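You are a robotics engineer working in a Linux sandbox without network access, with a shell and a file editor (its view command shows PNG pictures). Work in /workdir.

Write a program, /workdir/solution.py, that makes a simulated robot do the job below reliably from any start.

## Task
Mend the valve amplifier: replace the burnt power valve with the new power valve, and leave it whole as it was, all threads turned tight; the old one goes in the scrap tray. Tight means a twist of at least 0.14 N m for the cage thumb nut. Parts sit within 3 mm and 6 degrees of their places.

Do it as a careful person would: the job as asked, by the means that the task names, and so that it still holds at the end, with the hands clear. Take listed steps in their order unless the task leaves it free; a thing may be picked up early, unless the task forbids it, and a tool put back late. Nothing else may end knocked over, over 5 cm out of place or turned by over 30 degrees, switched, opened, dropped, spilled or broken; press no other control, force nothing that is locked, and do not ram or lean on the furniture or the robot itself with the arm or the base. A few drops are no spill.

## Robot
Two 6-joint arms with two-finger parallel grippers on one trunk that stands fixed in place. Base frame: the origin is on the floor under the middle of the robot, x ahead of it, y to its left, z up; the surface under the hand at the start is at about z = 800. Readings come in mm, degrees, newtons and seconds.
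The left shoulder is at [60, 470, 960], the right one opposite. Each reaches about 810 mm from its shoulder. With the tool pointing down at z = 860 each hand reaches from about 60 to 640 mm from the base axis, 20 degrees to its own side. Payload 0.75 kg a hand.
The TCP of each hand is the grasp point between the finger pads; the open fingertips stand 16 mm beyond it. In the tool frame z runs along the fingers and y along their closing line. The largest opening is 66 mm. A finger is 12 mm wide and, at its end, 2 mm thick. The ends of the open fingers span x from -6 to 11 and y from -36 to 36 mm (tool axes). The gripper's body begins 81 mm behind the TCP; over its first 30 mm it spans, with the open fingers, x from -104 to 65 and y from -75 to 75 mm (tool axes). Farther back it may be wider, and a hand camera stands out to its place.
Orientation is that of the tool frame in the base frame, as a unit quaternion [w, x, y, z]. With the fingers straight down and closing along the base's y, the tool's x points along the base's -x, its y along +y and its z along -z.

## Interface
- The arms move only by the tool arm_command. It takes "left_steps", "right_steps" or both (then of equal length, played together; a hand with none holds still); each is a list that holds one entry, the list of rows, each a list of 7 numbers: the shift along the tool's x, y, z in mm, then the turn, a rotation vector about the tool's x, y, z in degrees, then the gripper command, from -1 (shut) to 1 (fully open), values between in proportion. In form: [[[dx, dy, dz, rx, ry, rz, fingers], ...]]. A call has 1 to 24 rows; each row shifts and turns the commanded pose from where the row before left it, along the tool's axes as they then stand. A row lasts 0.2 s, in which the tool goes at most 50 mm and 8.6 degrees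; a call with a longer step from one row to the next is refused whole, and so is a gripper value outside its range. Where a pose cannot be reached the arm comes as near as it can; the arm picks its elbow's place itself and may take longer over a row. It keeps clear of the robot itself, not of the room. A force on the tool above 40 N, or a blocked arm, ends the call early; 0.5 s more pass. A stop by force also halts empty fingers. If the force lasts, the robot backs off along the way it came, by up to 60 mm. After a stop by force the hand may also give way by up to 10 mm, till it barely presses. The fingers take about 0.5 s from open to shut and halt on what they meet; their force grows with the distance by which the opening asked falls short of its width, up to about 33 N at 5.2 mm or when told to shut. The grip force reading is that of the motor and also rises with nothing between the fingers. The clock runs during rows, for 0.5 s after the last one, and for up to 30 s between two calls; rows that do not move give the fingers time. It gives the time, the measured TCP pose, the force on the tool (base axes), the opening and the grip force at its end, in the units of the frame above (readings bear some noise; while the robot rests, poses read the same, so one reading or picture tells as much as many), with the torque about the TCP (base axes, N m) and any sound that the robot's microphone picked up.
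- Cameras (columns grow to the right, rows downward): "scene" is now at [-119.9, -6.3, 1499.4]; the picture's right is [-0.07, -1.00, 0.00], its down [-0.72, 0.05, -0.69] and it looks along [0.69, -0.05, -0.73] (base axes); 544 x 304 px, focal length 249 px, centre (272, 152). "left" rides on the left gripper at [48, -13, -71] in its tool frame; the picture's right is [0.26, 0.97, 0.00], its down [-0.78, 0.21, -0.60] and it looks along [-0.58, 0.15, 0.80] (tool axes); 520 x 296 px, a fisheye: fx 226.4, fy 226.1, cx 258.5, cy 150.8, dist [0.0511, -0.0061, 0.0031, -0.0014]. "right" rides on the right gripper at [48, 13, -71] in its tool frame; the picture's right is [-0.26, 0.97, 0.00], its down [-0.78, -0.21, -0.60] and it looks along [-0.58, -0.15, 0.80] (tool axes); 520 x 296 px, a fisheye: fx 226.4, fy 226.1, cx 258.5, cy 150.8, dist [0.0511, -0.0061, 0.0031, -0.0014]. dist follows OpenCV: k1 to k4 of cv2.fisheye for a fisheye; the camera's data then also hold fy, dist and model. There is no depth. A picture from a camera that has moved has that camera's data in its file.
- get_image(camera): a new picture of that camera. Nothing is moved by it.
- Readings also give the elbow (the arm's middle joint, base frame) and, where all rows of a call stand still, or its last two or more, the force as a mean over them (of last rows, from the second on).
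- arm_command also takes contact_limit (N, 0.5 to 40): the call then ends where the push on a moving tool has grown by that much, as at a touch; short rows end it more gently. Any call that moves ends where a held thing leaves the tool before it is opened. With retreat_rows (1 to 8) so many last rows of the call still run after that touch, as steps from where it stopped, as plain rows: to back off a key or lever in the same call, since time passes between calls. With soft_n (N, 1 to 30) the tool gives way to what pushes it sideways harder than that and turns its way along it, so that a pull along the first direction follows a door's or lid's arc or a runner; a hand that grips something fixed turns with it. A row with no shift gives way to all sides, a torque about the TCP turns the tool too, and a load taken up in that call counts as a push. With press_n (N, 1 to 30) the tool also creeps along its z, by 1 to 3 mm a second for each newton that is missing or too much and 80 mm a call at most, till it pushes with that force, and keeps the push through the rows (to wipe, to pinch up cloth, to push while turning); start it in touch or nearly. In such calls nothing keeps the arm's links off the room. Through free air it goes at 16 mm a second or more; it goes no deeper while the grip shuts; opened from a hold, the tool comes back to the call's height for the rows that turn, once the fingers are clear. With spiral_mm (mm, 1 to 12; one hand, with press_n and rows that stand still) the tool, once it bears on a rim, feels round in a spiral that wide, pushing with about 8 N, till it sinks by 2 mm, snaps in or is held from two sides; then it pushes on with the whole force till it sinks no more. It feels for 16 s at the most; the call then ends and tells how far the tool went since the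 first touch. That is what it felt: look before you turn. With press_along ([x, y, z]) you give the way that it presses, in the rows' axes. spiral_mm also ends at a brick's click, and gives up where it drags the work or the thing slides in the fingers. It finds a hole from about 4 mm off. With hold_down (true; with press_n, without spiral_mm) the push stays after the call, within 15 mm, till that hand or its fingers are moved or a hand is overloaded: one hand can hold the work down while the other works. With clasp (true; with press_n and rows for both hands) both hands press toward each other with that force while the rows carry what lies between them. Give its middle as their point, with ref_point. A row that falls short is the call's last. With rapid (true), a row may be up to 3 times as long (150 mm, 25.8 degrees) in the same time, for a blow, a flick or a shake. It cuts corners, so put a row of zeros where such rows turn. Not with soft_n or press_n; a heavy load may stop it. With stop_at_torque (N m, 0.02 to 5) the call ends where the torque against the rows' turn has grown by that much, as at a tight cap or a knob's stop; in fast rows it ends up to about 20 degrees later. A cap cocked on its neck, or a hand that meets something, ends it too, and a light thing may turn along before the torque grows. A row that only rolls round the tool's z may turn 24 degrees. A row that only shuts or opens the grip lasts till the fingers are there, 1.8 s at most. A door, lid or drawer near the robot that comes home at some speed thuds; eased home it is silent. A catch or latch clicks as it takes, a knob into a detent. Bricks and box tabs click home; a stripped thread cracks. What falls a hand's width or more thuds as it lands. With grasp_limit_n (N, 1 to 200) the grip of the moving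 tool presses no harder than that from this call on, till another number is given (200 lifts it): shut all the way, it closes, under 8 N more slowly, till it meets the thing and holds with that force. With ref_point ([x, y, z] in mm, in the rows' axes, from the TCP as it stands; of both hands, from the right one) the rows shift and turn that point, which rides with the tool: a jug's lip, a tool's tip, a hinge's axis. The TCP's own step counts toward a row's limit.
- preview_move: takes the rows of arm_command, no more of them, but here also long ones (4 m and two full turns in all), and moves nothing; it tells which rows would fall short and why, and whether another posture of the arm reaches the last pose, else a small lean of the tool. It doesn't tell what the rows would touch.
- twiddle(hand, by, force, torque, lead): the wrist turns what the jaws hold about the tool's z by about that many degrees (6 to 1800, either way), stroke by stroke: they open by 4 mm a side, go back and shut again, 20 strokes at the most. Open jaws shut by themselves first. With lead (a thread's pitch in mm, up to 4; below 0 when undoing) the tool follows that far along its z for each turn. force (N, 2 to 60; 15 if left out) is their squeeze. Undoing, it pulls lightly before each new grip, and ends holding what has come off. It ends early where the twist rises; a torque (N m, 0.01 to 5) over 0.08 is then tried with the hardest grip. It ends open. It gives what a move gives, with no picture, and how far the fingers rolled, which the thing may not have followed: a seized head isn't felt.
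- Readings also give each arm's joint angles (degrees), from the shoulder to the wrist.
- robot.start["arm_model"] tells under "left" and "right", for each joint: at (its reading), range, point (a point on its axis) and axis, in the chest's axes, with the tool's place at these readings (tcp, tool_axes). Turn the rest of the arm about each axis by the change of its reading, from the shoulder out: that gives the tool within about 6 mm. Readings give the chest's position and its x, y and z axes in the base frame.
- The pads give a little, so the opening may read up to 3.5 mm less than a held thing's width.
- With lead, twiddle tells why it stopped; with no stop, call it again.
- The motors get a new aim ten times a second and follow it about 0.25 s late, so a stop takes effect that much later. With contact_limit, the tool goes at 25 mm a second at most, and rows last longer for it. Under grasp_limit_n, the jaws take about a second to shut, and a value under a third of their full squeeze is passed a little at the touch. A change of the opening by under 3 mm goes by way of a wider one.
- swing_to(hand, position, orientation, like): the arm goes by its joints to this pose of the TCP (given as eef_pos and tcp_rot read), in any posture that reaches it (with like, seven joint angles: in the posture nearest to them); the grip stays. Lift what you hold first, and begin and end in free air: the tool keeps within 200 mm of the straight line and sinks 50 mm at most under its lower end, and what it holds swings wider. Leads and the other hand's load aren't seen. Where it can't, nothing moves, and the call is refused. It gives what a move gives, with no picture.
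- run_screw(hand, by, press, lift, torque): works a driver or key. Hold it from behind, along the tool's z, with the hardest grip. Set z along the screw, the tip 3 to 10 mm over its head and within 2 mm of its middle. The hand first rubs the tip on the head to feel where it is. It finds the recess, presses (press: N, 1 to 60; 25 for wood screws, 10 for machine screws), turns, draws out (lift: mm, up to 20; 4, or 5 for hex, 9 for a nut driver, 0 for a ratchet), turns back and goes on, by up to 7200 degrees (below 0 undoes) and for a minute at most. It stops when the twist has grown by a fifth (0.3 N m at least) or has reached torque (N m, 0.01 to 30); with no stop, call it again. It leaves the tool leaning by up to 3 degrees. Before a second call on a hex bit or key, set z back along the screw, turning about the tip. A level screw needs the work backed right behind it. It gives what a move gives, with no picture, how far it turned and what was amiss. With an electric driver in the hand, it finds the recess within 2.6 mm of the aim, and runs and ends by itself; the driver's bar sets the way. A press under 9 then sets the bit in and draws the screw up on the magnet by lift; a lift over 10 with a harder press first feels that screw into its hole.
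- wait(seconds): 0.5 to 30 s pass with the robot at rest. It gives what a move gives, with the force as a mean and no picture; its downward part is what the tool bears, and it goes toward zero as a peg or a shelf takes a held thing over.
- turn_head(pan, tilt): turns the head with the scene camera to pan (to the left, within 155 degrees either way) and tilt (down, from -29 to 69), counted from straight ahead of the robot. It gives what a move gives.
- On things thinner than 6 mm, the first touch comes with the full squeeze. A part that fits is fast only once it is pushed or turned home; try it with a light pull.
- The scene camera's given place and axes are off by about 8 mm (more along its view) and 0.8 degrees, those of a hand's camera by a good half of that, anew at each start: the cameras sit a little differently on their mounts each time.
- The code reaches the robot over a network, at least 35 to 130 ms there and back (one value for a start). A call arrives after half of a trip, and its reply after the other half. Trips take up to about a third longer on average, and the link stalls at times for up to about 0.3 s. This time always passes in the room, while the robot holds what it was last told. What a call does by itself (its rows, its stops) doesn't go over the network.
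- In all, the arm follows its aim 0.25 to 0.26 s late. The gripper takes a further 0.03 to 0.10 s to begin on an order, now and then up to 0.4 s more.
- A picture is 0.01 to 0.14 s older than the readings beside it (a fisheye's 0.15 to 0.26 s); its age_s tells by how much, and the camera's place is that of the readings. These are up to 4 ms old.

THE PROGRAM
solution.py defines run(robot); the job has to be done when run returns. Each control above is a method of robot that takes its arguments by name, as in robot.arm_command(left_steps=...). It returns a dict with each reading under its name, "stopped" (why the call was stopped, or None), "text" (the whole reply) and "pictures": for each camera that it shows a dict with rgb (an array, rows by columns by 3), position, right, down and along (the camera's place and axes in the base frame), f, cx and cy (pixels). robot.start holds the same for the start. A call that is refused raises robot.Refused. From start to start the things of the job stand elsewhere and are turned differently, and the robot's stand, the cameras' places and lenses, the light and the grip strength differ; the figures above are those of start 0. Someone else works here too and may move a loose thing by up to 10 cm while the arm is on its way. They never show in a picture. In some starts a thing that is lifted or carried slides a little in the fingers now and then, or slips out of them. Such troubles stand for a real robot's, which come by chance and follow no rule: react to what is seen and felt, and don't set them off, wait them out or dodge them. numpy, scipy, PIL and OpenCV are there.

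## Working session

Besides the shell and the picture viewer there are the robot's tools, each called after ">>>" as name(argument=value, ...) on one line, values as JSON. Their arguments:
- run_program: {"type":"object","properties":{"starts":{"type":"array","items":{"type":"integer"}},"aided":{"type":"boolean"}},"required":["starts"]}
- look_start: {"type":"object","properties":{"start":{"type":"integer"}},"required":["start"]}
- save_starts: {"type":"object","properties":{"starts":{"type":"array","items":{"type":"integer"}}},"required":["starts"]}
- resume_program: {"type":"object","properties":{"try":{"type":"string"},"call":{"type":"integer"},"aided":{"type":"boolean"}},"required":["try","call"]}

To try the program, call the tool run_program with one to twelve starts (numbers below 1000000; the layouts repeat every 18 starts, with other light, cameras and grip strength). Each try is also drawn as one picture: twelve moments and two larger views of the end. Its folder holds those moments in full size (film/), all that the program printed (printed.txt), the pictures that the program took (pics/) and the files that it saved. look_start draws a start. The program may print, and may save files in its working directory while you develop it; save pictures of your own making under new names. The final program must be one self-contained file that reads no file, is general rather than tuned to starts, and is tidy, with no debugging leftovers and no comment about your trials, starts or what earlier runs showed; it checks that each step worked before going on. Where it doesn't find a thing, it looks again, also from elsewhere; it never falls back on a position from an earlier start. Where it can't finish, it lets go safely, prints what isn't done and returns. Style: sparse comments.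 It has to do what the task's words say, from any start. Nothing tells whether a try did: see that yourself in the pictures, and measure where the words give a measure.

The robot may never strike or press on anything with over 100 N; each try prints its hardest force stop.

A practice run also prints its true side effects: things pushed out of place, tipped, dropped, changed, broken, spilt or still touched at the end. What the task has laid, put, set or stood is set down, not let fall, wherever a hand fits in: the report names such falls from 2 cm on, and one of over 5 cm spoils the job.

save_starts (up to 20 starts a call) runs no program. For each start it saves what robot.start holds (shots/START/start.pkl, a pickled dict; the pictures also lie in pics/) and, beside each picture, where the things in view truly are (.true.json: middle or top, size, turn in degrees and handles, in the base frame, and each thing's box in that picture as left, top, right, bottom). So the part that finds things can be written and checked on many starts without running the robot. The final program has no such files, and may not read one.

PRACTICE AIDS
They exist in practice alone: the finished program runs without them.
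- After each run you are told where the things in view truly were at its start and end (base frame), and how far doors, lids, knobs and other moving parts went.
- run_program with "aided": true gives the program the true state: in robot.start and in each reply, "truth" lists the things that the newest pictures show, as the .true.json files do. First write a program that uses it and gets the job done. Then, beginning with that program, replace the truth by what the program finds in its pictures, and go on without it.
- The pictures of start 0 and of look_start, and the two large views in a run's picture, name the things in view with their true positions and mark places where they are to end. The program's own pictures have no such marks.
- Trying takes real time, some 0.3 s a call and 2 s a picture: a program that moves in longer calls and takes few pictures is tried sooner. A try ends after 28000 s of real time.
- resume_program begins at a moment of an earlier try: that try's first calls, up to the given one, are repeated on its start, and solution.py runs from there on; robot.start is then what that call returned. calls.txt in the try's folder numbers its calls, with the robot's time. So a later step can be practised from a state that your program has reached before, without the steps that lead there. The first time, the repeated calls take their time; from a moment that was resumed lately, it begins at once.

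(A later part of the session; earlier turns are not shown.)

```bash
cd /workdir; cat src/e_arm.py src/f_bench.py
```

```text
class Trouble(Exception):
    """Something went wrong that is worth another try."""


class Lost(Exception):
    """The job can't be finished."""


def quaternion(R):
    return [float(v) for v in np.roll(Rotation.from_matrix(R).as_quat(), 1)]


def apart(A, B):
    return np.linalg.norm(A[:3, 3] - B[:3, 3]), angle(A[:3, :3].T @ B[:3, :3])


class Arm:
    """Moves one hand in the bench's frame, once it has learnt from its camera where the hand truly is."""

    # The doubt about what has to be learnt: the joints' zeros, the arm's stand and the camera's mount.
    DOUBT = block_diag(np.diag(np.square([1, 0.5, 0.5, 3.5, 2, 3])), spread((15, 15, 3), (0.2, 0.2, 2)), spread(5, 0.5))

    def __init__(self, robot, side):
        self.robot, self.side = robot, side
        self.kin = Kinematics(robot.start["arm_model"][side], np.array(robot.start["chest position"]))
        self.heard = ""
        self.read(robot.start)
        self.nominal_mount = inv(self.kin.forward(self.q)) @ View(robot.start["pictures"][side]).T
        self.nominal_stand = np.eye(4)
        self.errors, self.cov = np.zeros(18), self.DOUBT
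        self.sag = np.array([0, 0.2, 0.2, 0, 0, 0])
        self.command, self.jaws = self.kin.forward(self.q), 1.0
        self.home = self.kin.inverse(pose((215, np.sign(self.kin.shoulder[1]) * 370, 1120), DOWN))

    def read(self, reply):
        get = lambda name: np.array(reply[f"{self.side}_{name}"])
        T = pose(get("eef_pos"), Rotation.from_quat(np.roll(get("tcp_rot"), -1)).as_matrix())
        # The pose and the joint angles are both rounded; together they tell more than either.
        q, weights = get("joint angles")[[0, 1, 3, 4, 5, 6]], np.repeat([1 / 0.3, 1 / np.radians(0.06)], 3)
        J, F = self.kin.jacobian(q) * np.radians(0.03) * weights[:, None], self.kin.forward(q)
        self.q = q + 0.03 * np.linalg.solve(J.T @ J + np.eye(6), J.T @ (weights * move_about(T @ inv(F), F[:3, 3])))
        self.force, self.torque, self.opening = get("wrist_force"), get("torque"), float(get("opening"))
        self.reply, self.heard = reply, self.heard + str(reply.get("heard") or "")

    def stand(self, errors):
        return twist(errors[6:12], EZ * DECK) @ self.nominal_stand

    def mount(self, errors):
        return twist(errors[12:], self.nominal_mount[:3, 3]) @ self.nominal_mount

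    def place(self, q, errors=None):
        errors = self.errors if errors is None else errors
        return self.stand(errors) @ self.kin.forward(q + errors[:6])

    @property
    def tool(self):
        return self.place(self.q)

    @property
    def out(self):
        return np.abs(self.q - self.home)[:3].max() > 5

    def joints(self, T, near=None):
        zero = self.errors[:6]
        q = self.kin.inverse(inv(self.stand(self.errors)) @ T, None if near is None else near + zero)
        return None if q is None else q - zero

    def aim(self, point, distance, R):
        """The pose of the tool, turned by R, whose camera has the point straight ahead."""
        return pose(point - R @ (self.nominal_mount[:3, 3] + distance * self.nominal_mount[:3, 2]), R)

    def swing(self, q):
        """Goes by the joints, after which the commanded pose is known exactly."""
        T = self.kin.forward(q)
        self.read(self.robot.swing_to(hand=self.side, position=T[:3, 3].tolist(), orientation=quaternion(T[:3, :3]),
                                      like=np.insert(q, 2, 0.0).tolist()))
        self.command = T

    def settle(self):
        self.read(self.robot.wait(seconds=0.5))
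        if self.command is None:
            self.swing(self.q - self.sag)

    def send(self, commands, jaws=None, **options):
        """Plays commanded poses as rows."""
        rows, at = [], self.command
        for T, grip in zip(commands, jaws or [self.jaws] * len(commands)):
            mm, degrees = apart(at, T)
            roll = mm < 1e-3 and at[:3, 2] @ T[:3, 2] > 1 - 1e-10
            count = max(1, int(np.ceil(max(mm / 48, degrees / (23 if roll else 8.3)))))
            for P in [blend(at, T, (i + 1) / count) for i in range(count)]:
                D = inv(at) @ P
                rows.append((np.r_[D[:3, 3], np.degrees(log(D[:3, :3])), grip].round(4).tolist(), P))
                at = P
        for k in range(0, len(rows), 24):
            part = rows[k:k + 24]
            self.read(self.robot.arm_command(**{self.side + "_steps": [[row for row, _ in part]]}, **options))
            self.command, self.jaws = part[-1][1], part[-1][0][6]
            if self.reply["stopped"] or "out of reach" in self.reply["text"]:
                self.command = None
                raise Trouble(f"the {self.side} hand was stopped: {self.reply['stopped'] or 'out of reach'}")

    def follow(self, path, free=True):
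        """Follows joint angles. A joint rests at its command plus its sag, less its friction, which grows with the load."""
        friction = (0.16, 0.3, 0.27, 0.11, 0.15, 0.14) + np.abs(self.sag) * (0, 0.55, 0.3, 0, 0, 0)
        way, last, commands = np.zeros(6), self.q, []
        for q in path:
            way, last = np.clip(way + (q - last) / 0.06, -1, 1), q
            commands.append(self.kin.forward(q - self.sag + way * friction))
        self.send(commands + commands[-1:] + ([commands[-1], self.kin.forward(last - self.sag)] if free else []))
        if free:
            self.sag = self.sag + (0.6 if len(path) > 1 else 0.4) * np.clip(self.q - last, -1.5, 1.5) * np.abs(way)

    def line(self, goal, step=25.0):
        start, q, path = self.tool, self.q, []
        mm, degrees = apart(start, goal)
        count = max(1, int(np.ceil(max(mm / step, degrees / 6))))
        for t in np.r_[0.3, 1:count, count - 0.3, count] / count if count > 1 else (0.3, 0.7, 1):
            q = self.joints(blend(start, goal, t), q)
            if self.kin.margin(q) < min(0, self.kin.margin(self.q) - 1):
                raise Trouble(f"the {self.side} arm can't reach there")
            path.append(q)
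        return path

    def move(self, goal, step=25.0, within=None):
        """Goes straight through free air, and on request corrects until it is within so many mm to the sides."""
        self.follow(self.line(goal, step))
        for _ in range(10 if within else 0):
            if np.linalg.norm(self.force) > 13:
                raise Trouble(f"the {self.side} hand touches something")
            if max(np.linalg.norm((self.tool - goal)[:3, 3] * (1, 1, 0.45)), apart(self.tool, goal)[1]) < within:
                break
            self.follow(self.line(goal)[-1:])

    def grip(self, opening, **options):
        self.send([self.command] * 2, [float(np.clip(opening / 33 - 1, -1, 1))] * 2, **options)

    def lean_on(self, goal, step=4.0):
        """Heads for a goal that may lie a little beyond a touch."""
        self.follow(self.line(goal, step), free=False)

    def picture(self):
        view = View(self.robot.get_image(camera=self.side)["pictures"][self.side])
        view.q, view.T, view.hand = self.q, self.tool @ self.mount(self.errors), placed(fingers(self.opening), self.tool)
        return view

    def learn(self, camera, view, solids, others, moves, least):
        """A Kalman update of the errors, where camera(errors) is the view's pose in the frame of the solids."""
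        C = view.T = camera(self.errors)
        eye, J = C[:3, 3], np.zeros((6, 18))
        for i in range(18):
            J[:, i] = move_about(camera(self.errors + 1e-4 * np.eye(18)[i]) @ inv(C), eye) / 1e-4
        S = J @ self.cov @ J.T + spread(0.1, 0.03)
        start = best_move(view, solids, others, lattice(*moves, C[:3, :3]), eye, 3.5)[0] if moves else None
        found = fit([(view, others)], solids, np.eye(4), eye, S, (8, 8, 5, 3, 2.5) if moves else (4, 3, 2.5), start)
        if found.count < least or found.share < 0.55:
            return False
        K = self.cov @ J.T @ np.linalg.inv(S)
        self.errors = self.errors - K @ move_about(found.T, eye)
        self.cov = self.cov - K @ (S - found.cov) @ K.T
        return True

    def learn_fingers(self, view):
        """The open fingers show where the camera sits on the hand."""
        return self.learn(self.mount, view, fingers(self.opening), [], ((10.5, 10.5, 15, 0, 0, 0), (1.5, 1.5, 3, 1, 1, 1)), 80)

    def learn_amplifier(self, view, degrees=0):
        camera = lambda errors: self.place(view.q, errors) @ self.mount(errors)
        moves = degrees and ((0, 0, 0, degrees, degrees, 0.7 * degrees), (1, 1, 1, 0.9, 0.9, 2))
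        return self.learn(camera, view, WHOLE, GROUND + placed(fingers(self.opening), self.place(view.q)), moves, 120)


class Thing:
    """A loose thing. It stands at T or rides in an arm's hand at held. If it is astray, T is where it was last."""

    def __init__(self, name, shape, T=None):
        self.name, self.shape, self.T = name, shape, T
        self.shell = shell(shape.hulls, 8)
        self.centre = shape.hulls[0].points.mean(0)
        self.arm, self.held, self.astray = None, None, T is None
        self.home, self.scenes, self.tried = T, [], []


class Obstacles:
    def __init__(self, solids):
        self.planes = np.vstack([s.planes - (0, 0, 0, s.radius) for s in solids]).astype(np.float32)
        self.starts = np.cumsum([0] + [len(s.planes) for s in solids[:-1]])

    def distance(self, points):
        heights = self.planes[:, :3] @ points.T.astype(np.float32) + self.planes[:, 3:]
        return np.maximum.reduceat(heights, self.starts).min(0)

    def room(self, arm, q, opening, load=None, extra=0.0):
        """The least gap round the hand, its load and the forearm, as a share of the gap that is needed there."""
        T, joints, _ = arm.kin.frames(q + arm.errors[:6])
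        hand = np.vstack([PALM * (1, np.sign(arm.nominal_mount[1, 3]), 1), JAWS + np.outer(np.sign(JAWS[:, 1]), EY) * (opening / 2 - 10)])
        needed = 1.2 + 0.045 * (TIP - hand[:, 2])
        if load is not None:
            hand, needed = np.vstack([hand, load]), np.r_[needed, np.full(len(load), 3.0)]
        points, needed = np.vstack([apply(T, hand), np.linspace(joints[2], joints[3], 8)]), np.r_[needed, np.full(8, 60)]
        to_room = self.distance(apply(arm.stand(arm.errors), points)) / (needed + extra)
        return min(to_room.min(), (OWN_BODY.distance(points[:len(hand)]) / (8 + extra / 2)).min())


OWN_BODY = Obstacles(BODY)


class Bench:
    """What stands where, and how the hands get about among it. One hand is out at a time."""

    def __init__(self, robot):
        self.robot = robot
        self.arms = [Arm(robot, side) for side in SIDES]
        self.board = Thing("board", Shape(GROUND, GROUND + [MAT, HOLDER], [], []), pose())
        self.amp = Thing("amplifier", AMPLIFIER, pose())
        self.things = [self.board, self.amp]

    def hulls(self, *but):
        return [s for t in self.things if t.T is not None and t not in but for s in placed(t.shape.hulls, t.T)]

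    def obstacles(self, *but):
        return Obstacles(KEEP_OUT + self.hulls(*but))

    def scenery(self, view, but=None):
        known = [(t, t.arm.tool @ t.held if t.arm else t.T) for t in self.things if not t.astray and t is not but]
        return view.hand + [s for t, T in known for s in placed(t.shape.hulls, T)]

    def level(self, point):
        """The height of the surface under a point."""
        x, y, _ = apply(inv(self.amp.T), point)
        if abs(x - 20) < 66 and abs(y) < 104.5:
            return DECK
        return BOARD if abs(point[0] - 5) < 110 and abs(point[1]) < 270 else BENCH

    def shift(self, thing, T):
        """Notes a thing's new pose. What stands on the amplifier goes with it."""
        if thing is self.amp:
            for other in self.things:
                if other.T is not None and other.T[2, 3] > DECK - 5:
                    other.T = T @ inv(thing.T) @ other.T
        thing.T, thing.astray = T, False

    def load(self, arm):
        return next((apply(t.held, t.shell) for t in self.things if t.arm is arm), None)

    def route(self, arm, q):
        """A way by the joints, with the shoulder lifted on the way by as much as it takes."""
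        obstacles, load = self.obstacles(), self.load(arm)
        room = lambda joints, extra=0: obstacles.room(arm, joints, arm.opening, load, extra)
        least = min(1.0, room(arm.q) - 0.1, room(q) - 0.1)
        t, ways = (1 - np.cos(np.linspace(0, np.pi, 45)[:, None])) / 2, []
        for lift in (0, 3, 6, 10, 14, 19, 25, 32, 40):
            path = arm.q + (3 - 2 * t) * t * t * (q - arm.q) - lift * np.sqrt(np.abs(np.sin(np.pi * t))) * np.eye(6)[1]
            poses = [arm.kin.forward(p) for p in path]
            along = np.r_[0, np.cumsum([np.hypot(*np.multiply(apart(A, B), (1, 4.5))) for A, B in zip(poses, poses[1:])])]
            extra = np.minimum(0.2 * np.minimum(along, along[-1] - along), 20)
            if path[:, 1].min() > arm.kin.low[1] + 2:
                ways.append((min(map(room, path, extra)), path, along))
                if ways[-1][0] >= least:
                    break
        gap, path, along = max(ways, key=lambda way: way[0])
        if gap < least - 0.45:
            raise Trouble(f"there is no free way for the {arm.side} hand")
        count = int(along[-1] / 33) + 2
        marks = np.r_[0.3, 1:count, count - 0.3, count] / count * along[-1]
        return np.array([np.interp(marks, along, column) for column in path.T]).T

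    def park(self, arm):
        if arm.out:
            arm.follow(self.route(arm, arm.home))

    def bring(self, arm, T, opening=None):
        for other in self.arms:
            if other is not arm:
                self.park(other)
        if opening and abs(opening - arm.opening) > 1.5:
            arm.grip(opening)
        arm.follow(self.route(arm, arm.joints(T)))

    def clear_of(self, arm, T, off=backed):
        """The nearest pose off T where the hand is clear of everything. A load always goes straight up."""
        obstacles, load, best = self.obstacles(), self.load(arm), T
        for mm in range(10, 160, 5):
            P = off(T, mm) if load is None else raised(T, mm)
            q = arm.joints(P)
            if arm.kin.margin(q) < 0:
                break
            best = P
            if min(obstacles.room(arm, q, opening, load, 9) for opening in (0, arm.opening)) >= 1:
                break
        return best

    def withdraw(self, arm, off=backed):
        arm.move(self.clear_of(arm, arm.tool, off), 10)

    def look(self, arm):
        """A picture, in which the amplifier is followed too, since it slides at a light push."""
        view, T = arm.picture(), self.amp.T
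        others, pivot = self.scenery(view, self.amp) + placed(FITTINGS, T), apply(T, EZ * DECK)
        lever = np.eye(6)
        lever[:3, 3:] = np.cross(pivot - view.T[:3, 3], np.eye(3))
        shake = lever @ spread(0.3, 0.1) @ lever.T

        def follow(mm, degrees, spans, start=None):
            slide = spread((mm, mm, 0), (0, 0, degrees))
            found = fit([(view, others)], CHASSIS, T, pivot, slide + shake, spans, start)
            return found._replace(T=twist(slide @ np.linalg.solve(slide + shake, move_about(found.T @ inv(T), pivot)), pivot) @ T)

        found = follow(0.4, 0.15, (4, 3, 2.5))
        if found.total > 50 and found.share < 0.6:
            start = best_move(view, placed(CHASSIS, T), others, lattice((15, 15, 0, 0, 0, 8), (1.5, 1.5, 1, 1, 1, 1)), pivot)[0] @ T
            wide = follow(6, 3, (5, 4, 3, 2.5), start)
            if wide.count > 40 and wide.share > max(0.6, found.share + 0.2):
                found = wide
        if found.count >= 25 and found.share >= 0.55:
            self.shift(self.amp, found.T)
        return view

    def vantage(self, point, distance, unlike=(), but=None):
        """Brings a camera to see a point from the handiest side that differs from the given directions."""
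        obstacles, screens, options = self.obstacles(), self.obstacles(but), []
        for arm, yaw, tilt in itertools.product(self.arms, range(0, 360, 20), (-25, -10, 5, 20)):
            R = rot(EZ, yaw) @ rot(EY, -tilt) @ DOWN
            T, along = arm.aim(point, distance, R), R @ arm.nominal_mount[:3, 2]
            q = arm.joints(T)
            if arm.kin.margin(q) > 4 and obstacles.room(arm, q, 66, self.load(arm), 20) > 1:
                hidden = screens.distance(point - np.outer(np.arange(25, distance, 10), along)).min() < 10
                alike = sum(max(along @ d - 0.75, 0) for d in unlike)
                busy = any(other.out for other in self.arms if other is not arm) + 9 * (self.load(arm) is not None)
                options.append((np.abs(q - arm.q).sum() / 300 + abs(tilt) / 40 + 4 * hidden + 12 * alike + busy, arm, T))
        if not options:
            if distance > 600:
                raise Trouble("no camera can get a view there")
            return self.vantage(point, distance + 40, unlike, but)
        _, arm, T = min(options, key=lambda option: option[0])
        self.bring(arm, T)
        if self.load(arm) is None and arm.opening < 60:
            arm.grip(66)
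        return arm

    def peek(self, point, distance, unlike=(), but=None):
        return self.look(self.vantage(np.array(point, float), distance, unlike, but))

    def over_home(self, thing, T):
        """How high a thing would stand over its own place; None if it would be elsewhere."""
        if thing.home is not None:
            x, y, z = (inv(self.amp.T @ thing.home) @ T)[:3, 3]
            return z if np.hypot(x, y) < 5 and T[2, 2] > 0.9 else None

    def candidates(self, thing, view):
        others, obstacles = self.scenery(view, thing), self.obstacles(thing, *(t for t in self.things if t.astray))
        if thing.shape is CAGE:
            poses = [T @ spin(180 * (T[:3, 0] @ thing.T[:3, 0] < 0)) for T in cage_sightings(view, others, self.level)]
        else:
            poses = sightings(view, thing.shape, others, self.level)
        cores = [hull.points.mean(0) for hull in thing.shape.hulls[:2]]
        depth = lambda T, points: -obstacles.distance(apply(T, points)).min()
        poses = [T for T in poses if depth(T, thing.shell) < 9 and depth(T, cores) < 0 and self.over_home(thing, T) is None]
        for rise in () if thing.home is None else (0, 5, 10):
            T = raised(self.amp.T @ thing.home, rise)
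            poses.append(fit([(view, others)], thing.shape.solids, T, T[:3, 3], spread((1, 1, 3), 0.03), (6, 4, 3, 2.5)).T)
        found = [(match(view, thing.shape, T, others), T) for T in poses]
        return sorted((sighting for sighting in found if sighting[0] > 0.25), key=lambda sighting: -sighting[0])

    def confirm(self, thing, point):
        """Takes two close looks at a sighting, and keeps the pose that best suits both."""
        distance, views, poses = 110 + np.ptp(thing.shell, axis=0).max() * 0.8, [], []
        for _ in range(2):
            views.append(self.peek(point, distance, [v.T[:3, 2] for v in views], thing))
            poses += [T for _, T in self.candidates(thing, views[-1]) if np.linalg.norm(apply(T, thing.centre) - point) < 40]
            if not poses:
                return False
            point = apply(poses[0], thing.centre)
        scenes = [(view, self.scenery(view, thing)) for view in views]

        def judge(T):
            T = refine(scenes, thing.shape, T, 3).T
            scores = [match(view, thing.shape, T, others) for view, others in scenes]
            return (max(scores) + np.mean(scores)) / 2, T

        score, T = max(map(judge, poses), key=lambda verdict: verdict[0])
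        if score > 0.47:
            self.shift(thing, T)
            thing.scenes = scenes
        return score > 0.47

    def find(self, thing):
        """Searches outward from where the thing was last, and then again from other sides."""
        last = SEARCH[0] if thing.T is None else tuple(apply(thing.T, thing.centre))
        points, seen = sorted({last, *SEARCH}, key=lambda p: np.linalg.norm(np.subtract(p, last))), {}
        for _ in range(3):
            rejected = []
            for point in points:
                view = self.peek(point, 280, seen.setdefault(point, []), thing)
                seen[point].append(view.T[:3, 2])
                for score, T in self.candidates(thing, view):
                    spot = apply(T, thing.centre)
                    if score > 0.33 and all(np.linalg.norm(spot - other) > 30 for other in rejected):
                        if self.confirm(thing, spot):
                            return
                        rejected.append(spot)
        raise Lost(f"the {thing.name} can't be found")

    def calibrate(self, arm):
        """Learns an arm's errors from views of the amplifier in postures as unlike as can be."""
        obstacles = Obstacles(KEEP_OUT + self.hulls() + [box((-130, 400), (-400, 400), (BENCH, 890))])
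        poses = [arm.aim(np.array((15, 0, 870)), 260, rot(EZ, yaw) @ rot(EY, lean) @ rot(EZ, roll) @ DOWN)
                 for yaw in range(0, 360, 45) for lean in (10, 35, 60) for roll in range(0, 360, 30)]
        tried, views = [], []
        while len(views) < 10:
            if len(tried) > len(views) + 8:
                raise Lost(f"the {arm.side} camera doesn't recognise the amplifier")
            doubt, options = 1 / (1 + len(views)), []
            for T in poses:
                q = arm.joints(T)
                steep = (T @ arm.nominal_mount)[2, 2] < -0.45 - 0.35 * doubt
                if steep and arm.kin.margin(q) > 6 and obstacles.room(arm, q, 66, None, 15 + 30 * doubt) > 1:
                    options.append((min([np.linalg.norm(q - other) for other in tried] + [200]) - np.linalg.norm(q - arm.q) / 4, T))
            self.bring(arm, max(options, key=lambda option: option[0])[1])
            tried.append(arm.q)
            view = arm.picture()
            if arm.learn_amplifier(view, 12 * doubt):
                views.append(view)
        arm.cov = arm.DOUBT
        arm.learn_fingers(views[0])
        for view in views:
            arm.learn_amplifier(view)
```

```bash
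cd /workdir; cat src/c_fit.py; cat src/x_log.py src/x_fault.py
```

```text
# Surface colours as bounds on (log brightness, log red/green, log blue/green), with bare wood at (0, 0.3, -0.4).
COLOURS = {
    "blue": ((-1.5, -1.2, 0.02), (0.3, -0.14, 0.7)),
    "cream": ((-0.9, -0.08, -0.36), (1.0, 0.16, 0.0)),
    "wood": ((-0.9, 0.17, -0.62), (0.6, 0.5, -0.22)),
    "dark": ((-4.0, -0.1, -0.28), (-0.55, 0.22, 0.3)),
    "shade": ((-4.0, -0.3, -0.8), (-0.55, 0.6, 0.4)),
    "grey": ((-2.0, -0.1, -0.3), (1.0, 0.19, 0.2)),
    "steel": ((-2.0, -0.1, -0.3), (-0.1, 0.22, 0.2)),
    "brass": ((-1.1, 0.08, -1.5), (0.7, 0.5, -0.55)),
    "red": ((-2.2, 0.62, -0.52), (0.2, 2.0, 0.3)),
    "maroon": ((-2.2, 0.48, -0.4), (-0.5, 0.9, 0.1)),
    "smoke": ((-3.0, 0.1, -0.4), (-0.7, 0.36, 0.1)),
    "white": ((-0.1, -0.05, -0.2), (1.0, 0.14, 0.2)),
}
NAMES = list(COLOURS)
SOFTNESS = np.array([0.2, 0.07, 0.07], np.float32)


def tones(rgb):
    l = np.log(rgb + 12.0)
    return np.stack([l[..., 1], l[..., 0] - l[..., 1], l[..., 2] - l[..., 1]], -1)


def likeness(tone, low, high):
    excess = np.maximum(np.maximum(low - tone, tone - high), 0) / SOFTNESS
    return np.exp(-0.5 * (excess ** 2).sum(-1))


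def wood_tone(rgb):
    """The tone of the bench, which fills most of any picture taken downward."""
    t = tones(cv2.blur(rgb, (3, 3))[::2, ::2]).reshape(-1, 3)
    t = t[(t[:, 0] > 4.1) & (t[:, 0] < 5.45) & (t[:, 1] - t[:, 2] > 0.38) & (t[:, 1] < 0.6) & (t[:, 2] > -0.85)]
    return np.median(t, 0) if len(t) > 300 else None


class Solid:
    """The convex hull of some points, grown by a radius."""

    def __init__(self, points, colour, radius=0.0, weight=1.0):
        self.points, self.colour, self.radius, self.weight = np.array(points, float), colour, radius, weight
        planes = ConvexHull(self.points).equations
        self.planes = planes[np.unique(planes.round(4), axis=0, return_index=True)[1]]

    def at(self, T):
        other = copy.copy(self)
        other.points, other.planes = apply(T, self.points), self.planes @ inv(T)
        return other

    def hit(self, eye, rays):
        gap = self.planes[:, :3] @ eye + self.planes[:, 3] - 0.6 * self.radius
        slope = rays @ self.planes[:, :3].T
        t = -gap / np.where(slope == 0, 1e-12, slope)
        near, far = np.where(slope < 0, t, 0).max(1), np.where(slope >= 0, t, np.inf).min(1)
        return np.where(near < far, near, np.inf)

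    def outline(self, eye, step):
        """Points of the silhouette, about step radians apart, and their outward normals."""
        d = self.points - eye
        face = self.planes[np.argmax(self.planes[:, :3] @ eye + self.planes[:, 3]), :3]
        depth = -d @ face
        if depth.min() < 0.5:
            return np.zeros((0, 3)), np.zeros((0, 3))
        across = np.linalg.svd(face[None])[2][1:]
        a = d[ConvexHull(d @ across.T / depth[:, None]).vertices]
        b = np.roll(a, -1, 0)
        normals = np.cross(a, b)
        arcs = np.arctan2(np.linalg.norm(normals, axis=1), (a * b).sum(1))
        normals /= np.linalg.norm(normals, axis=1, keepdims=True) + 1e-12
        normals *= -np.sign((normals @ d.mean(0)).sum())
        ends = np.cumsum(arcs)
        s = np.arange(step / 2, ends[-1], step)
        k = np.searchsorted(ends, s)
        before, after = s - ends[k] + arcs[k], ends[k] - s
        wa, wb = np.sin(after) / np.linalg.norm(a[k], axis=1), np.sin(before) / np.linalg.norm(b[k], axis=1)
        P = (a[k] * wa[:, None] + b[k] * wb[:, None]) / (wa + wb)[:, None]
        sharp = (normals * np.roll(normals, 1, 0)).sum(1) < 0.8
        keep = ~(sharp[k] & (before < 0.007)) & ~(np.roll(sharp, -1)[k] & (after < 0.007))
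        return (eye + P + self.radius * normals[k])[keep], normals[k][keep]


def box(x, y, z, colour=None, radius=0.0, weight=1.0):
    spans = [(a + radius, b - radius) for a, b in (x, y, z)]
    return Solid(list(itertools.product(*spans)), colour, radius, weight)


def ring(r, z, x=0.0, y=0.0, n=24):
    a = np.arange(n) * 2 * np.pi / n
    return np.c_[x + r * np.cos(a), y + r * np.sin(a), np.full(n, float(z))]


def drum(r, z, colour=None, x=0.0, y=0.0, weight=1.0, n=24):
    return Solid(np.vstack([ring(r, h, x, y, n) for h in z]), colour, 0.0, weight)


def dome(r, z, colour, weight=1.0):
    rings = [ring(r * np.cos(t), z[1] - r + r * np.sin(t), n=16) for t in (0, 0.4, 0.8, 1.15, 1.45)]
    return Solid(np.vstack([ring(r, z[0], n=16)] + rings), colour, 0.0, weight)


def shell(solids, step):
    """Points all over the solids' surfaces."""
    points = [s.points for s in solids]
    for s in solids:
        for corners in s.points[ConvexHull(s.points).simplices]:
            n = int(np.ptp(corners, axis=0).max() / step * 1.5) + 1
            points.append(np.array([(i, j, n - i - j) for i in range(n + 1) for j in range(n + 1 - i)]) @ corners / n)
    points = np.vstack(points)
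    first = np.unique((points / step).round(), axis=0, return_index=True)[1]
    return points[np.union1d(first, np.arange(sum(len(s.points) for s in solids)))]


def placed(solids, T):
    return [s.at(T) for s in solids]


def sample(image, pixels):
    flat = pixels.reshape(len(pixels), -1, 2).astype(np.float32)
    return cv2.remap(image, flat, None, cv2.INTER_LINEAR, borderMode=cv2.BORDER_REPLICATE).reshape(pixels.shape[:-1] + image.shape[2:])


Edges = namedtuple("Edges", "points normals inner outer weight")


def visible_edges(view, solids, others, spacing=4.0):
    """Silhouette points of the solids that nothing hides, with the colours on their two sides."""
    eye, pixel = view.T[:3, 3], 1 / view.f[0]
    found = [s.outline(eye, spacing * pixel) if s.weight else (np.zeros((0, 3)),) * 2 for s in solids]
    P, N = (np.vstack(part) for part in zip(*found))
    owner = np.repeat(np.arange(len(solids)), [len(p) for p, _ in found])
    keep = view.shows(view.project(P))
    P, N, owner = P[keep], N[keep], owner[keep]
    distance = np.linalg.norm(P - eye, axis=1)
    rays = (P - eye) / distance[:, None]
    everything, index = solids + others, np.arange(len(P))
    probes = np.vstack([rays - 2 * pixel * N, rays + 2.5 * pixel * N])
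    depth = np.array([s.hit(eye, probes) for s in everything]).reshape(len(everything), 2, len(P))
    depth[owner, 0, index] = np.minimum(depth[owner, 0, index], distance) - 0.3
    depth[owner, 1, index] = np.inf
    colours = np.array([NAMES.index(s.colour) if s.colour else -1 for s in everything])
    behind = depth[:, 1].min(0)
    inner, outer = colours[owner], np.where(np.isfinite(behind), colours[depth[:, 1].argmin(0)], -1)
    keep = (depth[:, 0].argmin(0) == owner) & (behind > distance - 6) & (inner != outer)
    weight = np.array([s.weight for s in solids])[owner]
    return Edges(*(a[keep] for a in (P, N, inner, outer, weight)))


def profiles_3d(view, edges, steps):
    reach = np.linalg.norm(edges.points - view.T[:3, 3], axis=1) / view.f[0]
    return edges.points[:, None] + edges.normals[:, None] * (reach[:, None] * steps)[..., None]


def fits_colours(edges, inside, outside):
    low, high = (np.array([c[i] for c in COLOURS.values()], np.float32)[:, None] for i in (0, 1))
    own, spilt = (likeness(tone, low[edges.inner], high[edges.inner]) for tone in (inside, outside))
    behind, through = (likeness(tone, low[edges.outer], high[edges.outer]) for tone in (outside, inside))
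    score = own * (1 - 0.85 * spilt) * np.where(edges.outer[:, None] < 0, 0.7, np.maximum(behind, 0.25))
    # Against the mat an edge shows even in deep shade.
    return np.maximum(score, 0.6 * (edges.outer[:, None] == NAMES.index("blue")) * behind * (1 - through))


def find_edges(view, edges, span):
    """How many pixels outward each edge really lies, and how well it shows."""
    steps = np.arange(-span - 2.5, span + 2.6, 0.5)
    pixels = view.project(profiles_3d(view, edges, steps))
    colour = sample(view.smooth, pixels)
    tone = tones(colour) - view.cast
    change = np.linalg.norm(colour[:, 6:-4] - colour[:, 4:-6], axis=2)
    level = colour[:, 5:-5].sum(2) / 3 + 25
    peak = np.zeros(change.shape, bool)
    peak[:, 1:-1] = (change[:, 1:-1] >= change[:, :-2]) & (change[:, 1:-1] > change[:, 2:])
    quality = peak * fits_colours(edges, tone[:, :-10], tone[:, 10:]) * np.clip(change / level / 0.12, 0, 1) ** 2
    quality *= view.shows(pixels[:, 5:-5])
    k = np.argmax(quality * np.sqrt(change) * np.exp(-0.5 * (steps[5:-5] / span) ** 2), 1)
    i = np.arange(len(k))
    light = sample(view.light, pixels[i[:, None], k[:, None] + np.arange(11)])
    rise = np.diff(light, axis=1)
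    slope = np.maximum((rise * rise[:, 3:7].sum(1, keepdims=True)).sum(2), 0) + 1e-12
    slope = np.maximum(slope - 0.5 * slope.max(1, keepdims=True), 0)
    return steps[5:-5][k] + slope @ np.arange(-2.25, 2.3, 0.5) / slope.sum(1), quality[i, k]


def twist(x, pivot):
    R = exp(x[3:])
    return pose(pivot + x[:3] - R @ pivot, R)


def edge_rows(view, edges, pivot):
    scale = view.f[0] / np.linalg.norm(edges.points - view.T[:3, 3], axis=1)
    return np.c_[edges.normals, np.cross(edges.points - pivot, edges.normals)] * scale[:, None]


def spread(mm, degrees, R=np.eye(3)):
    """A covariance of small moves, given along the axes R."""
    B = np.kron(np.eye(2), R) * np.r_[np.broadcast_to(mm, 3), np.radians(np.broadcast_to(degrees, 3))]
    return B @ B.T


def move_about(D, pivot):
    return np.r_[apply(D, pivot) - pivot, log(D[:3, :3])]


Fit = namedtuple("Fit", "T share count total cov")


def fit(scenes, solids, T0, pivot, prior, spans=(8, 5, 3, 2.5), start=None):
    """Moves the solids from the pose T0 onto their edges in the scenes, each a view with the other solids in it."""
    stiffness = np.linalg.inv(prior)
    x = np.zeros(6) if start is None else move_about(start @ inv(T0), pivot)
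    for span in spans:
        body = placed(solids, twist(x, pivot) @ T0)
        rows = []
        for view, others in scenes:
            edges = visible_edges(view, body, others)
            if len(edges.points):
                rows.append(np.c_[edge_rows(view, edges, pivot + x[:3]), np.array(find_edges(view, edges, span)).T, edges.weight])
        if not rows:
            return Fit(T0, 0.0, 0, 0, prior)
        rows = np.vstack(rows)
        # Close up, a pixel is finer than the shapes are known.
        grain = np.maximum(0.6 * np.linalg.norm(rows[:, :3], axis=1), 1)
        J, offset, quality, weight = rows[:, :6] / grain[:, None], rows[:, 6] / grain, rows[:, 7], rows[:, 8]
        step = np.zeros(6)
        for width in np.geomspace(span, max(0.5, span / 6), 6):
            w = weight * quality / (1 + ((offset - J @ step) / width) ** 2) ** 2 / max(1.0, span / 3) ** 2
            H = J.T @ (J * w[:, None]) + stiffness
            step = np.linalg.solve(H, J.T @ (w * offset) - stiffness @ x)
        x = np.r_[x[:3] + step[:3], log(exp(step[3:]) @ exp(x[3:]))]
    good = (np.abs(offset - J @ step) < 1.0) & (quality > 0.2)
    return Fit(twist(x, pivot) @ T0, np.average(good, weights=weight), int(good.sum()), len(good), np.linalg.inv(H))


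def best_move(view, solids, others, moves, pivot, gap=2.5, spacing=8.0):
    """Of many small moves about the pivot, the one that best lays the solids' edges on their colours."""
    edges = visible_edges(view, solids, others, spacing)
    if len(edges.points) < 6:
        return np.eye(4), 0.0
    scores = []
    for chunk in np.array_split(moves, len(moves) // 1000 + 1):
        turn = view.T[:3, :3].T @ Rotation.from_rotvec(chunk[:, 3:]).as_matrix()
        shift = apply(inv(view.T), pivot + chunk[:, :3])
        points = profiles_3d(view, edges, np.array([-gap, gap])) - pivot
        inside, outside = (view.lens(np.einsum("kij,nj->nki", turn, points[:, s]) + shift) for s in (0, 1))
        score = fits_colours(edges, *(sample(view.tone, p) - view.cast for p in (inside, outside)))
        scores.append(edges.weight @ (score * view.shows(inside)) / (edges.weight.sum() + 2))
    scores = np.concatenate(scores)
    return twist(moves[scores.argmax()], pivot), scores.max()


def resemblance(view, solids, others):
    """How well the picture's colours fill the solids, and how little the first one's colour spills round it."""
    corners, eye = view.project(np.vstack([s.points for s in solids])), view.T[:3, 3]
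    low, high = corners.min(0), corners.max(0)
    rim = 0.15 * np.ptp(view.project(solids[0].points), axis=0).max() + 2
    pixels = np.stack(np.meshgrid(*np.linspace(low - rim, high + rim, 48).T), -1).reshape(-1, 2)
    rays, tone = view.rays(pixels), sample(view.tone, pixels[:, None])[:, 0] - view.cast
    depth = np.array([s.hit(eye, rays) for s in solids])
    owner = np.where(np.isfinite(depth.min(0)), depth.argmin(0), -1)
    clear = view.shows(pixels)
    for other in others:
        front = other.hit(eye, rays)
        clear &= ~np.where(owner < 0, np.isfinite(front) & (other.colour == solids[0].colour), front < depth.min(0) - 8)
    fill = [likeness(tone, *np.float32(COLOURS[s.colour])) for s in solids]
    own = clear & (owner == 0)
    spilt = fill[0][clear & (owner < 0)].sum()
    score = fill[0][own].sum() / (own.sum() + spilt + 0.3 * (~clear & (owner == 0)).sum() + 1)
    rest = [fill[k][clear & (owner == k)] for k in range(1, len(solids))]
    return score * (sum(part.sum() for part in rest) + 4) / (sum(map(len, rest)) + 8) if rest else score ** 2


def lattice(spans, steps, R=np.eye(3)):
    """Moves on a grid: three shifts in mm and three turns in degrees, along the axes R."""
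    axes = [np.arange(-(a // b), a // b + 1) * b if a else [0.0] for a, b in zip(spans, steps)]
    grid = np.array(list(itertools.product(*axes)), float)
    return np.c_[grid[:, :3] @ R.T, np.radians(grid[:, 3:]) @ R.T]


import os, pickle, traceback, time, json
np.set_printoptions(precision=2, suppress=True, linewidth=200)
RESUME = json.load(open('/workdir/resume.json')) if os.path.exists('/workdir/resume.json') else None
LOG, STATE, LIVE, FIRST, JOB, STEP = [], {}, {}, [], [], [0]
SHAPES = dict(AMPLIFIER=AMPLIFIER, CAGE=CAGE, NUT=NUT, VALVE=VALVE, BURNT=BURNT, TRAY=TRAY)
def snapshot():
    s = {k: {a: b for a, b in vars(o).items() if a not in ('robot', 'reply', 'kin', 'found', 'arms')} for k, o in LIVE.items()}
    if JOB:
        j = JOB[0]
        s['things'] = [dict({a: b for a, b in vars(t).items() if a not in ('shape', 'arm', 'shell', 'scenes')}, arm=t.arm and t.arm.side, shape=([k for k, v in SHAPES.items() if v is t.shape] + [None])[0]) for t in j.things]
        s['job'] = dict(old=j.old and j.things.index(j.old), step=STEP[0], rest={a: b for a, b in vars(j).items() if type(b) in (np.ndarray, float, int, bool, tuple)})
    return pickle.dumps(s)
def saved():
    return pickle.loads(pickle.load(open('/workdir/runs/%s/state.pkl' % RESUME[0], 'rb'))[RESUME[1]])
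_init = Arm.__init__
def init(self, robot, side):
    if RESUME:
        now = robot.start; robot.start = pickle.load(open('/workdir/runs/%s/log.pkl' % RESUME[0], 'rb'))['start']
        _init(self, robot, side); FIRST.append(robot.start); robot.start = now
        vars(self).update(saved()[side])
    else:
        _init(self, robot, side)
    LIVE[side] = self
Arm.__init__ = init
_jinit = Job.__init__
def jinit(self, robot):
    _jinit(self, robot); JOB.append(self)
    if RESUME:
        s = saved()
        for t, d in zip(self.things, s['things']):
            shape = SHAPES.get(d['shape'], t.shape); d.pop('centre', 0); d.pop('missed', 0); vars(t).update(d); t.shape = shape; t.scenes = []; t.arm = d['arm'] and LIVE[d['arm']]
        self.old = s['job']['old'] and self.things[s['job']['old']]; vars(self).update(s['job']['rest']); STEP[0] = s['job']['step']
Job.__init__ = jinit
_steps = Job.steps
def steps(self):
    def marked(k, name, f):
        STEP[0] = k; note('== [%d] t=%.0f step %d %s' % (self.robot.n, self.robot.clock, k, name)); return f()
    all_ = [(name, partial(marked, k, name, f)) for k, (name, f) in enumerate(_steps(self))]
    return all_[STEP[0]:(RESUME[2] if RESUME and len(RESUME) > 2 else None)]
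Job.steps = steps
OUT = open("notes.txt", "w")
def note(*a):
    print(*a, file=OUT, flush=True)
def truth(r, name):
    t = r['truth']; t = t['things'] if isinstance(t, dict) else t
    return [x for x in t if x['name'] == name and 'centre' in x]
class Proxy:
    def __init__(s, robot):
        s._r = robot; s.start = robot.start; s.Refused = robot.Refused; s.n = RESUME[1] if RESUME else 0; s.clock = 0
    def __getattr__(s, name):
        def call(**kw):
            STATE[s.n] = snapshot()
            try:
                r = getattr(s._r, name)(**kw)
            except s.Refused as e:
                note('  [%d] REFUSED' % s.n, name, e); raise
            s.n += 1; s.clock = r.get('clock') or s.clock
            LOG.append(dict(kind='call', n=s.n, name=name, kw=kw, r=r))
            if r.get('stopped'): note('  [%d] STOPPED' % s.n, r['stopped'])
            if r.get('heard'): note('  [%d] SOUND' % s.n, r['heard'])
            return r
        return call
_picture = Arm.picture
def picture(self):
    v = _picture(self)
    LOG.append(dict(kind='look', n=self.robot.n, side=self.side, T=v.T, tool=self.tool, mount=self.mount(self.errors), errors=self.errors.copy(), opening=self.opening, sure=True, stand=self.stand(self.errors), q=self.q))
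    return v
Arm.picture = picture
FITS, MATCH = [], [0]
_fit, _match = fit, match
def fit(*a, **k):
    FITS.append(_fit(*a, **k)); del FITS[:-20]; return FITS[-1]
def match(*a):
    k = FITS[:]; MATCH[0] = _match(*a); FITS[:] = k; return MATCH[0]
_look = Bench.look
def look(self, arm):
    v = _look(self, arm)
    note('  [%d] look' % self.robot.n, arm.side, FITS[-1].count, round(FITS[-1].share, 2), 'tool', arm.tool[:3, 3], 'amp', show(self.amp.T))
    return v
Bench.look = look
_cal = Bench.calibrate
def cal(self, arm):
    _cal(self, arm); e = arm.errors
    note('  [%d] calibrated' % self.robot.n, arm.side, e[:6], arm.stand(e)[:3, 3], e[12:15], np.degrees(e[15:]))
Bench.calibrate = cal
def show(x):
    if isinstance(x, Thing): return x.name
    if isinstance(x, View): return ''
    if isinstance(x, Arm): return x.side
    if isinstance(x, np.ndarray) and x.shape == (4, 4): return 'T%s/%s' % (x[:3, 3], np.degrees(log(x[:3, :3])).round(1))
    if isinstance(x, (list, tuple)): return '[%d]' % len(x) if len(x) > 4 else '(' + ' '.join(map(show, x)) + ')'
    return '%.2f' % x if isinstance(x, float) else str(x)
def traced(cls, name):
    f = getattr(cls, name)
    def g(self, *a, **k):
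        try:
            r = f(self, *a, **k)
        except (Trouble, Lost) as e:
            note('  [%d] %s !! %r' % (self.robot.n, name, e), *(['m', round(MATCH[0], 2), [round(f.share, 2) for f in FITS[-2:]]] if name == 'check' else [])); raise
        th = [x for x in a if isinstance(x, Thing)]
        arm = [x for x in self.arms if x.out]
        note('  [%d] %s(%s) -> %s' % (self.robot.n, name, ' '.join(show(x) for x in a if not isinstance(x, (list, np.ndarray))), show(r)), *([('T=' + show(th[0].T)) if th[0].T is not None else 'held=' + show(inv(th[0].held)) if th[0].arm else 'lost'] if th else []),
             *(['F', arm[0].force, 'o', arm[0].opening] if arm and name in ('close', 'lower', 'comes_off', 'check_held') else []),
             *(['fit', FITS[-2].count, round(FITS[-2].share, 2), 'slid', round(FITS[-1].share, 2), np.array(apart(FITS[-1].T, FITS[-2].T))] if name.startswith('check') else []),
             *(['m', round(MATCH[0], 2)] if name == 'check' else []))
        return r
    setattr(cls, name, g)
for cls, names in ((Bench, 'confirm find'), (Hands, 'plan roll check check_held close hop lower goes_in put'), (Job, 'centre_on comes_off tighten recover tray_is_filled')):
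    for name in names.split():
        if hasattr(cls, name): traced(cls, name)
_run = run
def run(robot):
    p = Proxy(robot)
    try:
        _run(p)
    except Exception:
        note(traceback.format_exc()); print(traceback.format_exc()[-600:])
    finally:
        note('calls', p.n, 'cpu', time.process_time(), 'clock', p.clock)
        STATE[p.n] = snapshot(); pickle.dump(STATE, open('state.pkl', 'wb'))
        pickle.dump(dict(start=FIRST[0] if FIRST else robot.start, log=LOG), open('log.pkl', 'wb'))


FAULT = list(RESUME[3:]) if RESUME else []
_bring = Bench.bring
def bring(self, arm, T, opening=None):
    held = [t for t in self.things if t.arm is arm]
    for f in FAULT:
        if f[0] == 'drop' and held and f[1] in held[0].name:
            FAULT.remove(f)
            path = self.route(arm, arm.joints(T)); k = max(1, int(len(path) * f[2]))
            arm.follow(path[:k], free=False); note('DROP at', show(arm.tool @ held[0].held))
            arm.grip(66); arm.grip(0)
            return arm.follow(path[k:]) if k < len(path) else None
        if f[0] == 'shift' and (f[5] == 'any' or held):
            FAULT.remove(f)
            t = [t for t in self.things if f[1] in t.name][0]
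            t.T = pose((f[2], f[3], 0)) @ t.T @ spin(f[4]); t.scenes = []; note('SHIFT', t.name)
            raise Trouble('injected')
    return _bring(self, arm, T, opening)
Bench.bring = bring
_hop = Hands.hop
def hop(self, arm, T):
    for f in FAULT:
        if f[0] == 'hopdrop':
            FAULT.remove(f)
            t = [t for t in self.things if t.arm is arm][0]
            P = self.amp.T @ pose((f[1], f[2], f[3] - FOOT)) @ t.home @ inv(t.held)
            arm.move(raised(arm.tool, 12), 8, 1.5); arm.move(raised(P, 10), 8, 1.5); arm.move(P, 8, 0.7); note('DROP at', show(inv(self.amp.T) @ arm.tool @ t.held))
            arm.grip(40); raise Trouble('injected')
    return _hop(self, arm, T)
Hands.hop = hop
```

```bash
cd /workdir; rm -f resume.json; ls runs | tr '\n' ' '; echo; for d in runs/027* runs/031* runs/032* runs/045* runs/049*; do n=$(grep -c 'left the tool\|slipped' $d/notes.txt); if [ "$n" != 0 ]; then echo "## $d"; grep -v ' look ' $d/notes.txt | grep -B3 -A4 'left the tool\|slipped' | sed 's/  */ /g' | cut -c1-170 | head -14; fi; done
```

```text
010_start0 011_start0 012_start0 013_start0 014_start0 015_start0 016_start1 016_start12 016_start13 016_start17 016_start4 016_start6 016_start8 016_start9 017_start0 017_start1 017_start6 018_start0 018_start17 018_start2 018_start3 020_start0 020_start1 020_start2 021_start0 022_start0 023_start0 024_start0 025_start0 026_start0 027_start0 027_start1 027_start2 027_start3 027_start6 027_start7 028_start1 029_start1 030_start12 031_start184 031_start224 031_start281 032_start203 032_start243 032_start262 032_start301 032_start320 032_start339 032_start358 032_start377 032_start390 033_start12 034_start390 035_start390 036_start390 037_start390 038_start390 039_start243 040_start320 041_start243 042_start243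 043_start243 044_start243 045_start552 045_start559 045_start579 045_start603 045_start629 045_start635 045_start656 045_start677 045_start698 045_start706 045_start720 045_start750 046_start677 047_start629 048_start720 049_start1008 049_start1027 049_start1046 049_start1065 049_start1084 049_start1103 049_start1122 049_start1141 049_start1160 049_start1179 049_start1198 049_start1217 050_start1122 051_start1122 052_start1122 
## runs/045_start603
 [514] check(thumb nut ) -> None T=T[ 32.59 88.1 852.7 ]/[ 0. 0. -89.3] fit 26 0.9 slid 0.9 [0.41 0. ]
 [518] check(thumb nut 1.50) -> None T=T[ 32.57 87.96 852.71]/[ 0. 0. -89.3] fit 32 0.82 slid 0.9 [0.41 0. ]
 [524] close(thumb nut left) -> None held=T[ 0.11 0. 20.81]/[ 0.1 -179.8 0.3] F [0.4 0.7 0.2] o 20.3
 [525] STOPPED stopped in row 7 (left hand): the held thing left the tool; the commanded pose is now the measured one
 [528] recover() -> None
== [528] t=1198 step 11 screw a thumb nut on tight
 [535] confirm(thumb nut) -> True T=T[ 32.22 88.64 852.7 ]/[-0. 0. -0.]
 [535] find(thumb nut) -> None T=T[ 32.22 88.64 852.7 ]/[-0. 0. -0.]
## runs/045_start677
 [359] check(cage 1.50) -> None T=T[ 5.2 179.8 808.57]/[-0. 0. 89.6] fit 280 0.6 slid 0.58 [0.09 0.06]
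 [361] close(cage left) -> None held=T[ 0.02 -3.99 83.84]/[127. 127.6 -0.2] F [-0.2 0.2 0.4] o 51.2
 [364] check_held(cage) -> held=T[-0.04 -3.93 83.63]/[126.9 127.5 -0.3] F [-1.1 -0.5 -2.6] o 51.2 fit 247 0.54 slid 0.56 [0.29 0.12]
 [365] STOPPED stopped in row 9 (left hand): the held thing left the tool; the commanded pose is now the measured one
 [365] put !! Trouble('the left hand was stopped: stopped in row 9 (left hand): the held thing left the tool; the commanded pose is now the measured one')
 [368] recover() -> None
== [368] t=870 step 9 put the cage back
 [375] confirm(cage) -> True T=T[ 15.66 166.17 808.33]/[-0. 0. 86.2]
 [375] find(cage) -> None T=T[ 15.66 166.17 808.33]/[-0. 0. 86.2]
--
 [536] check(thumb nut 1.50) -> None T=T[ 35.63 85.69 852.71]/[ 0. 0. -91.1] fit 37 0.9 slid 0.93 [0.2 0. ]
 [542] close(thumb nut left) -> None held=T[-0.4 -0. 22.6]/[ -0.5 179.9 0.1] F [ 0.5 -0.1 -0.5] o 20.3
 [545] check_held(thumb nut) -> held=T[-0.49 -0.05 22.52]/[ -0.5 180. 0.1] F [-1.2 0.7 -0.9] o 20.3 fit 34 0.97 slid 0.97 [1.38 0.22]
 [546] STOPPED stopped in row 8 (left hand): the held thing left the tool; the commanded pose is now the measured one
```

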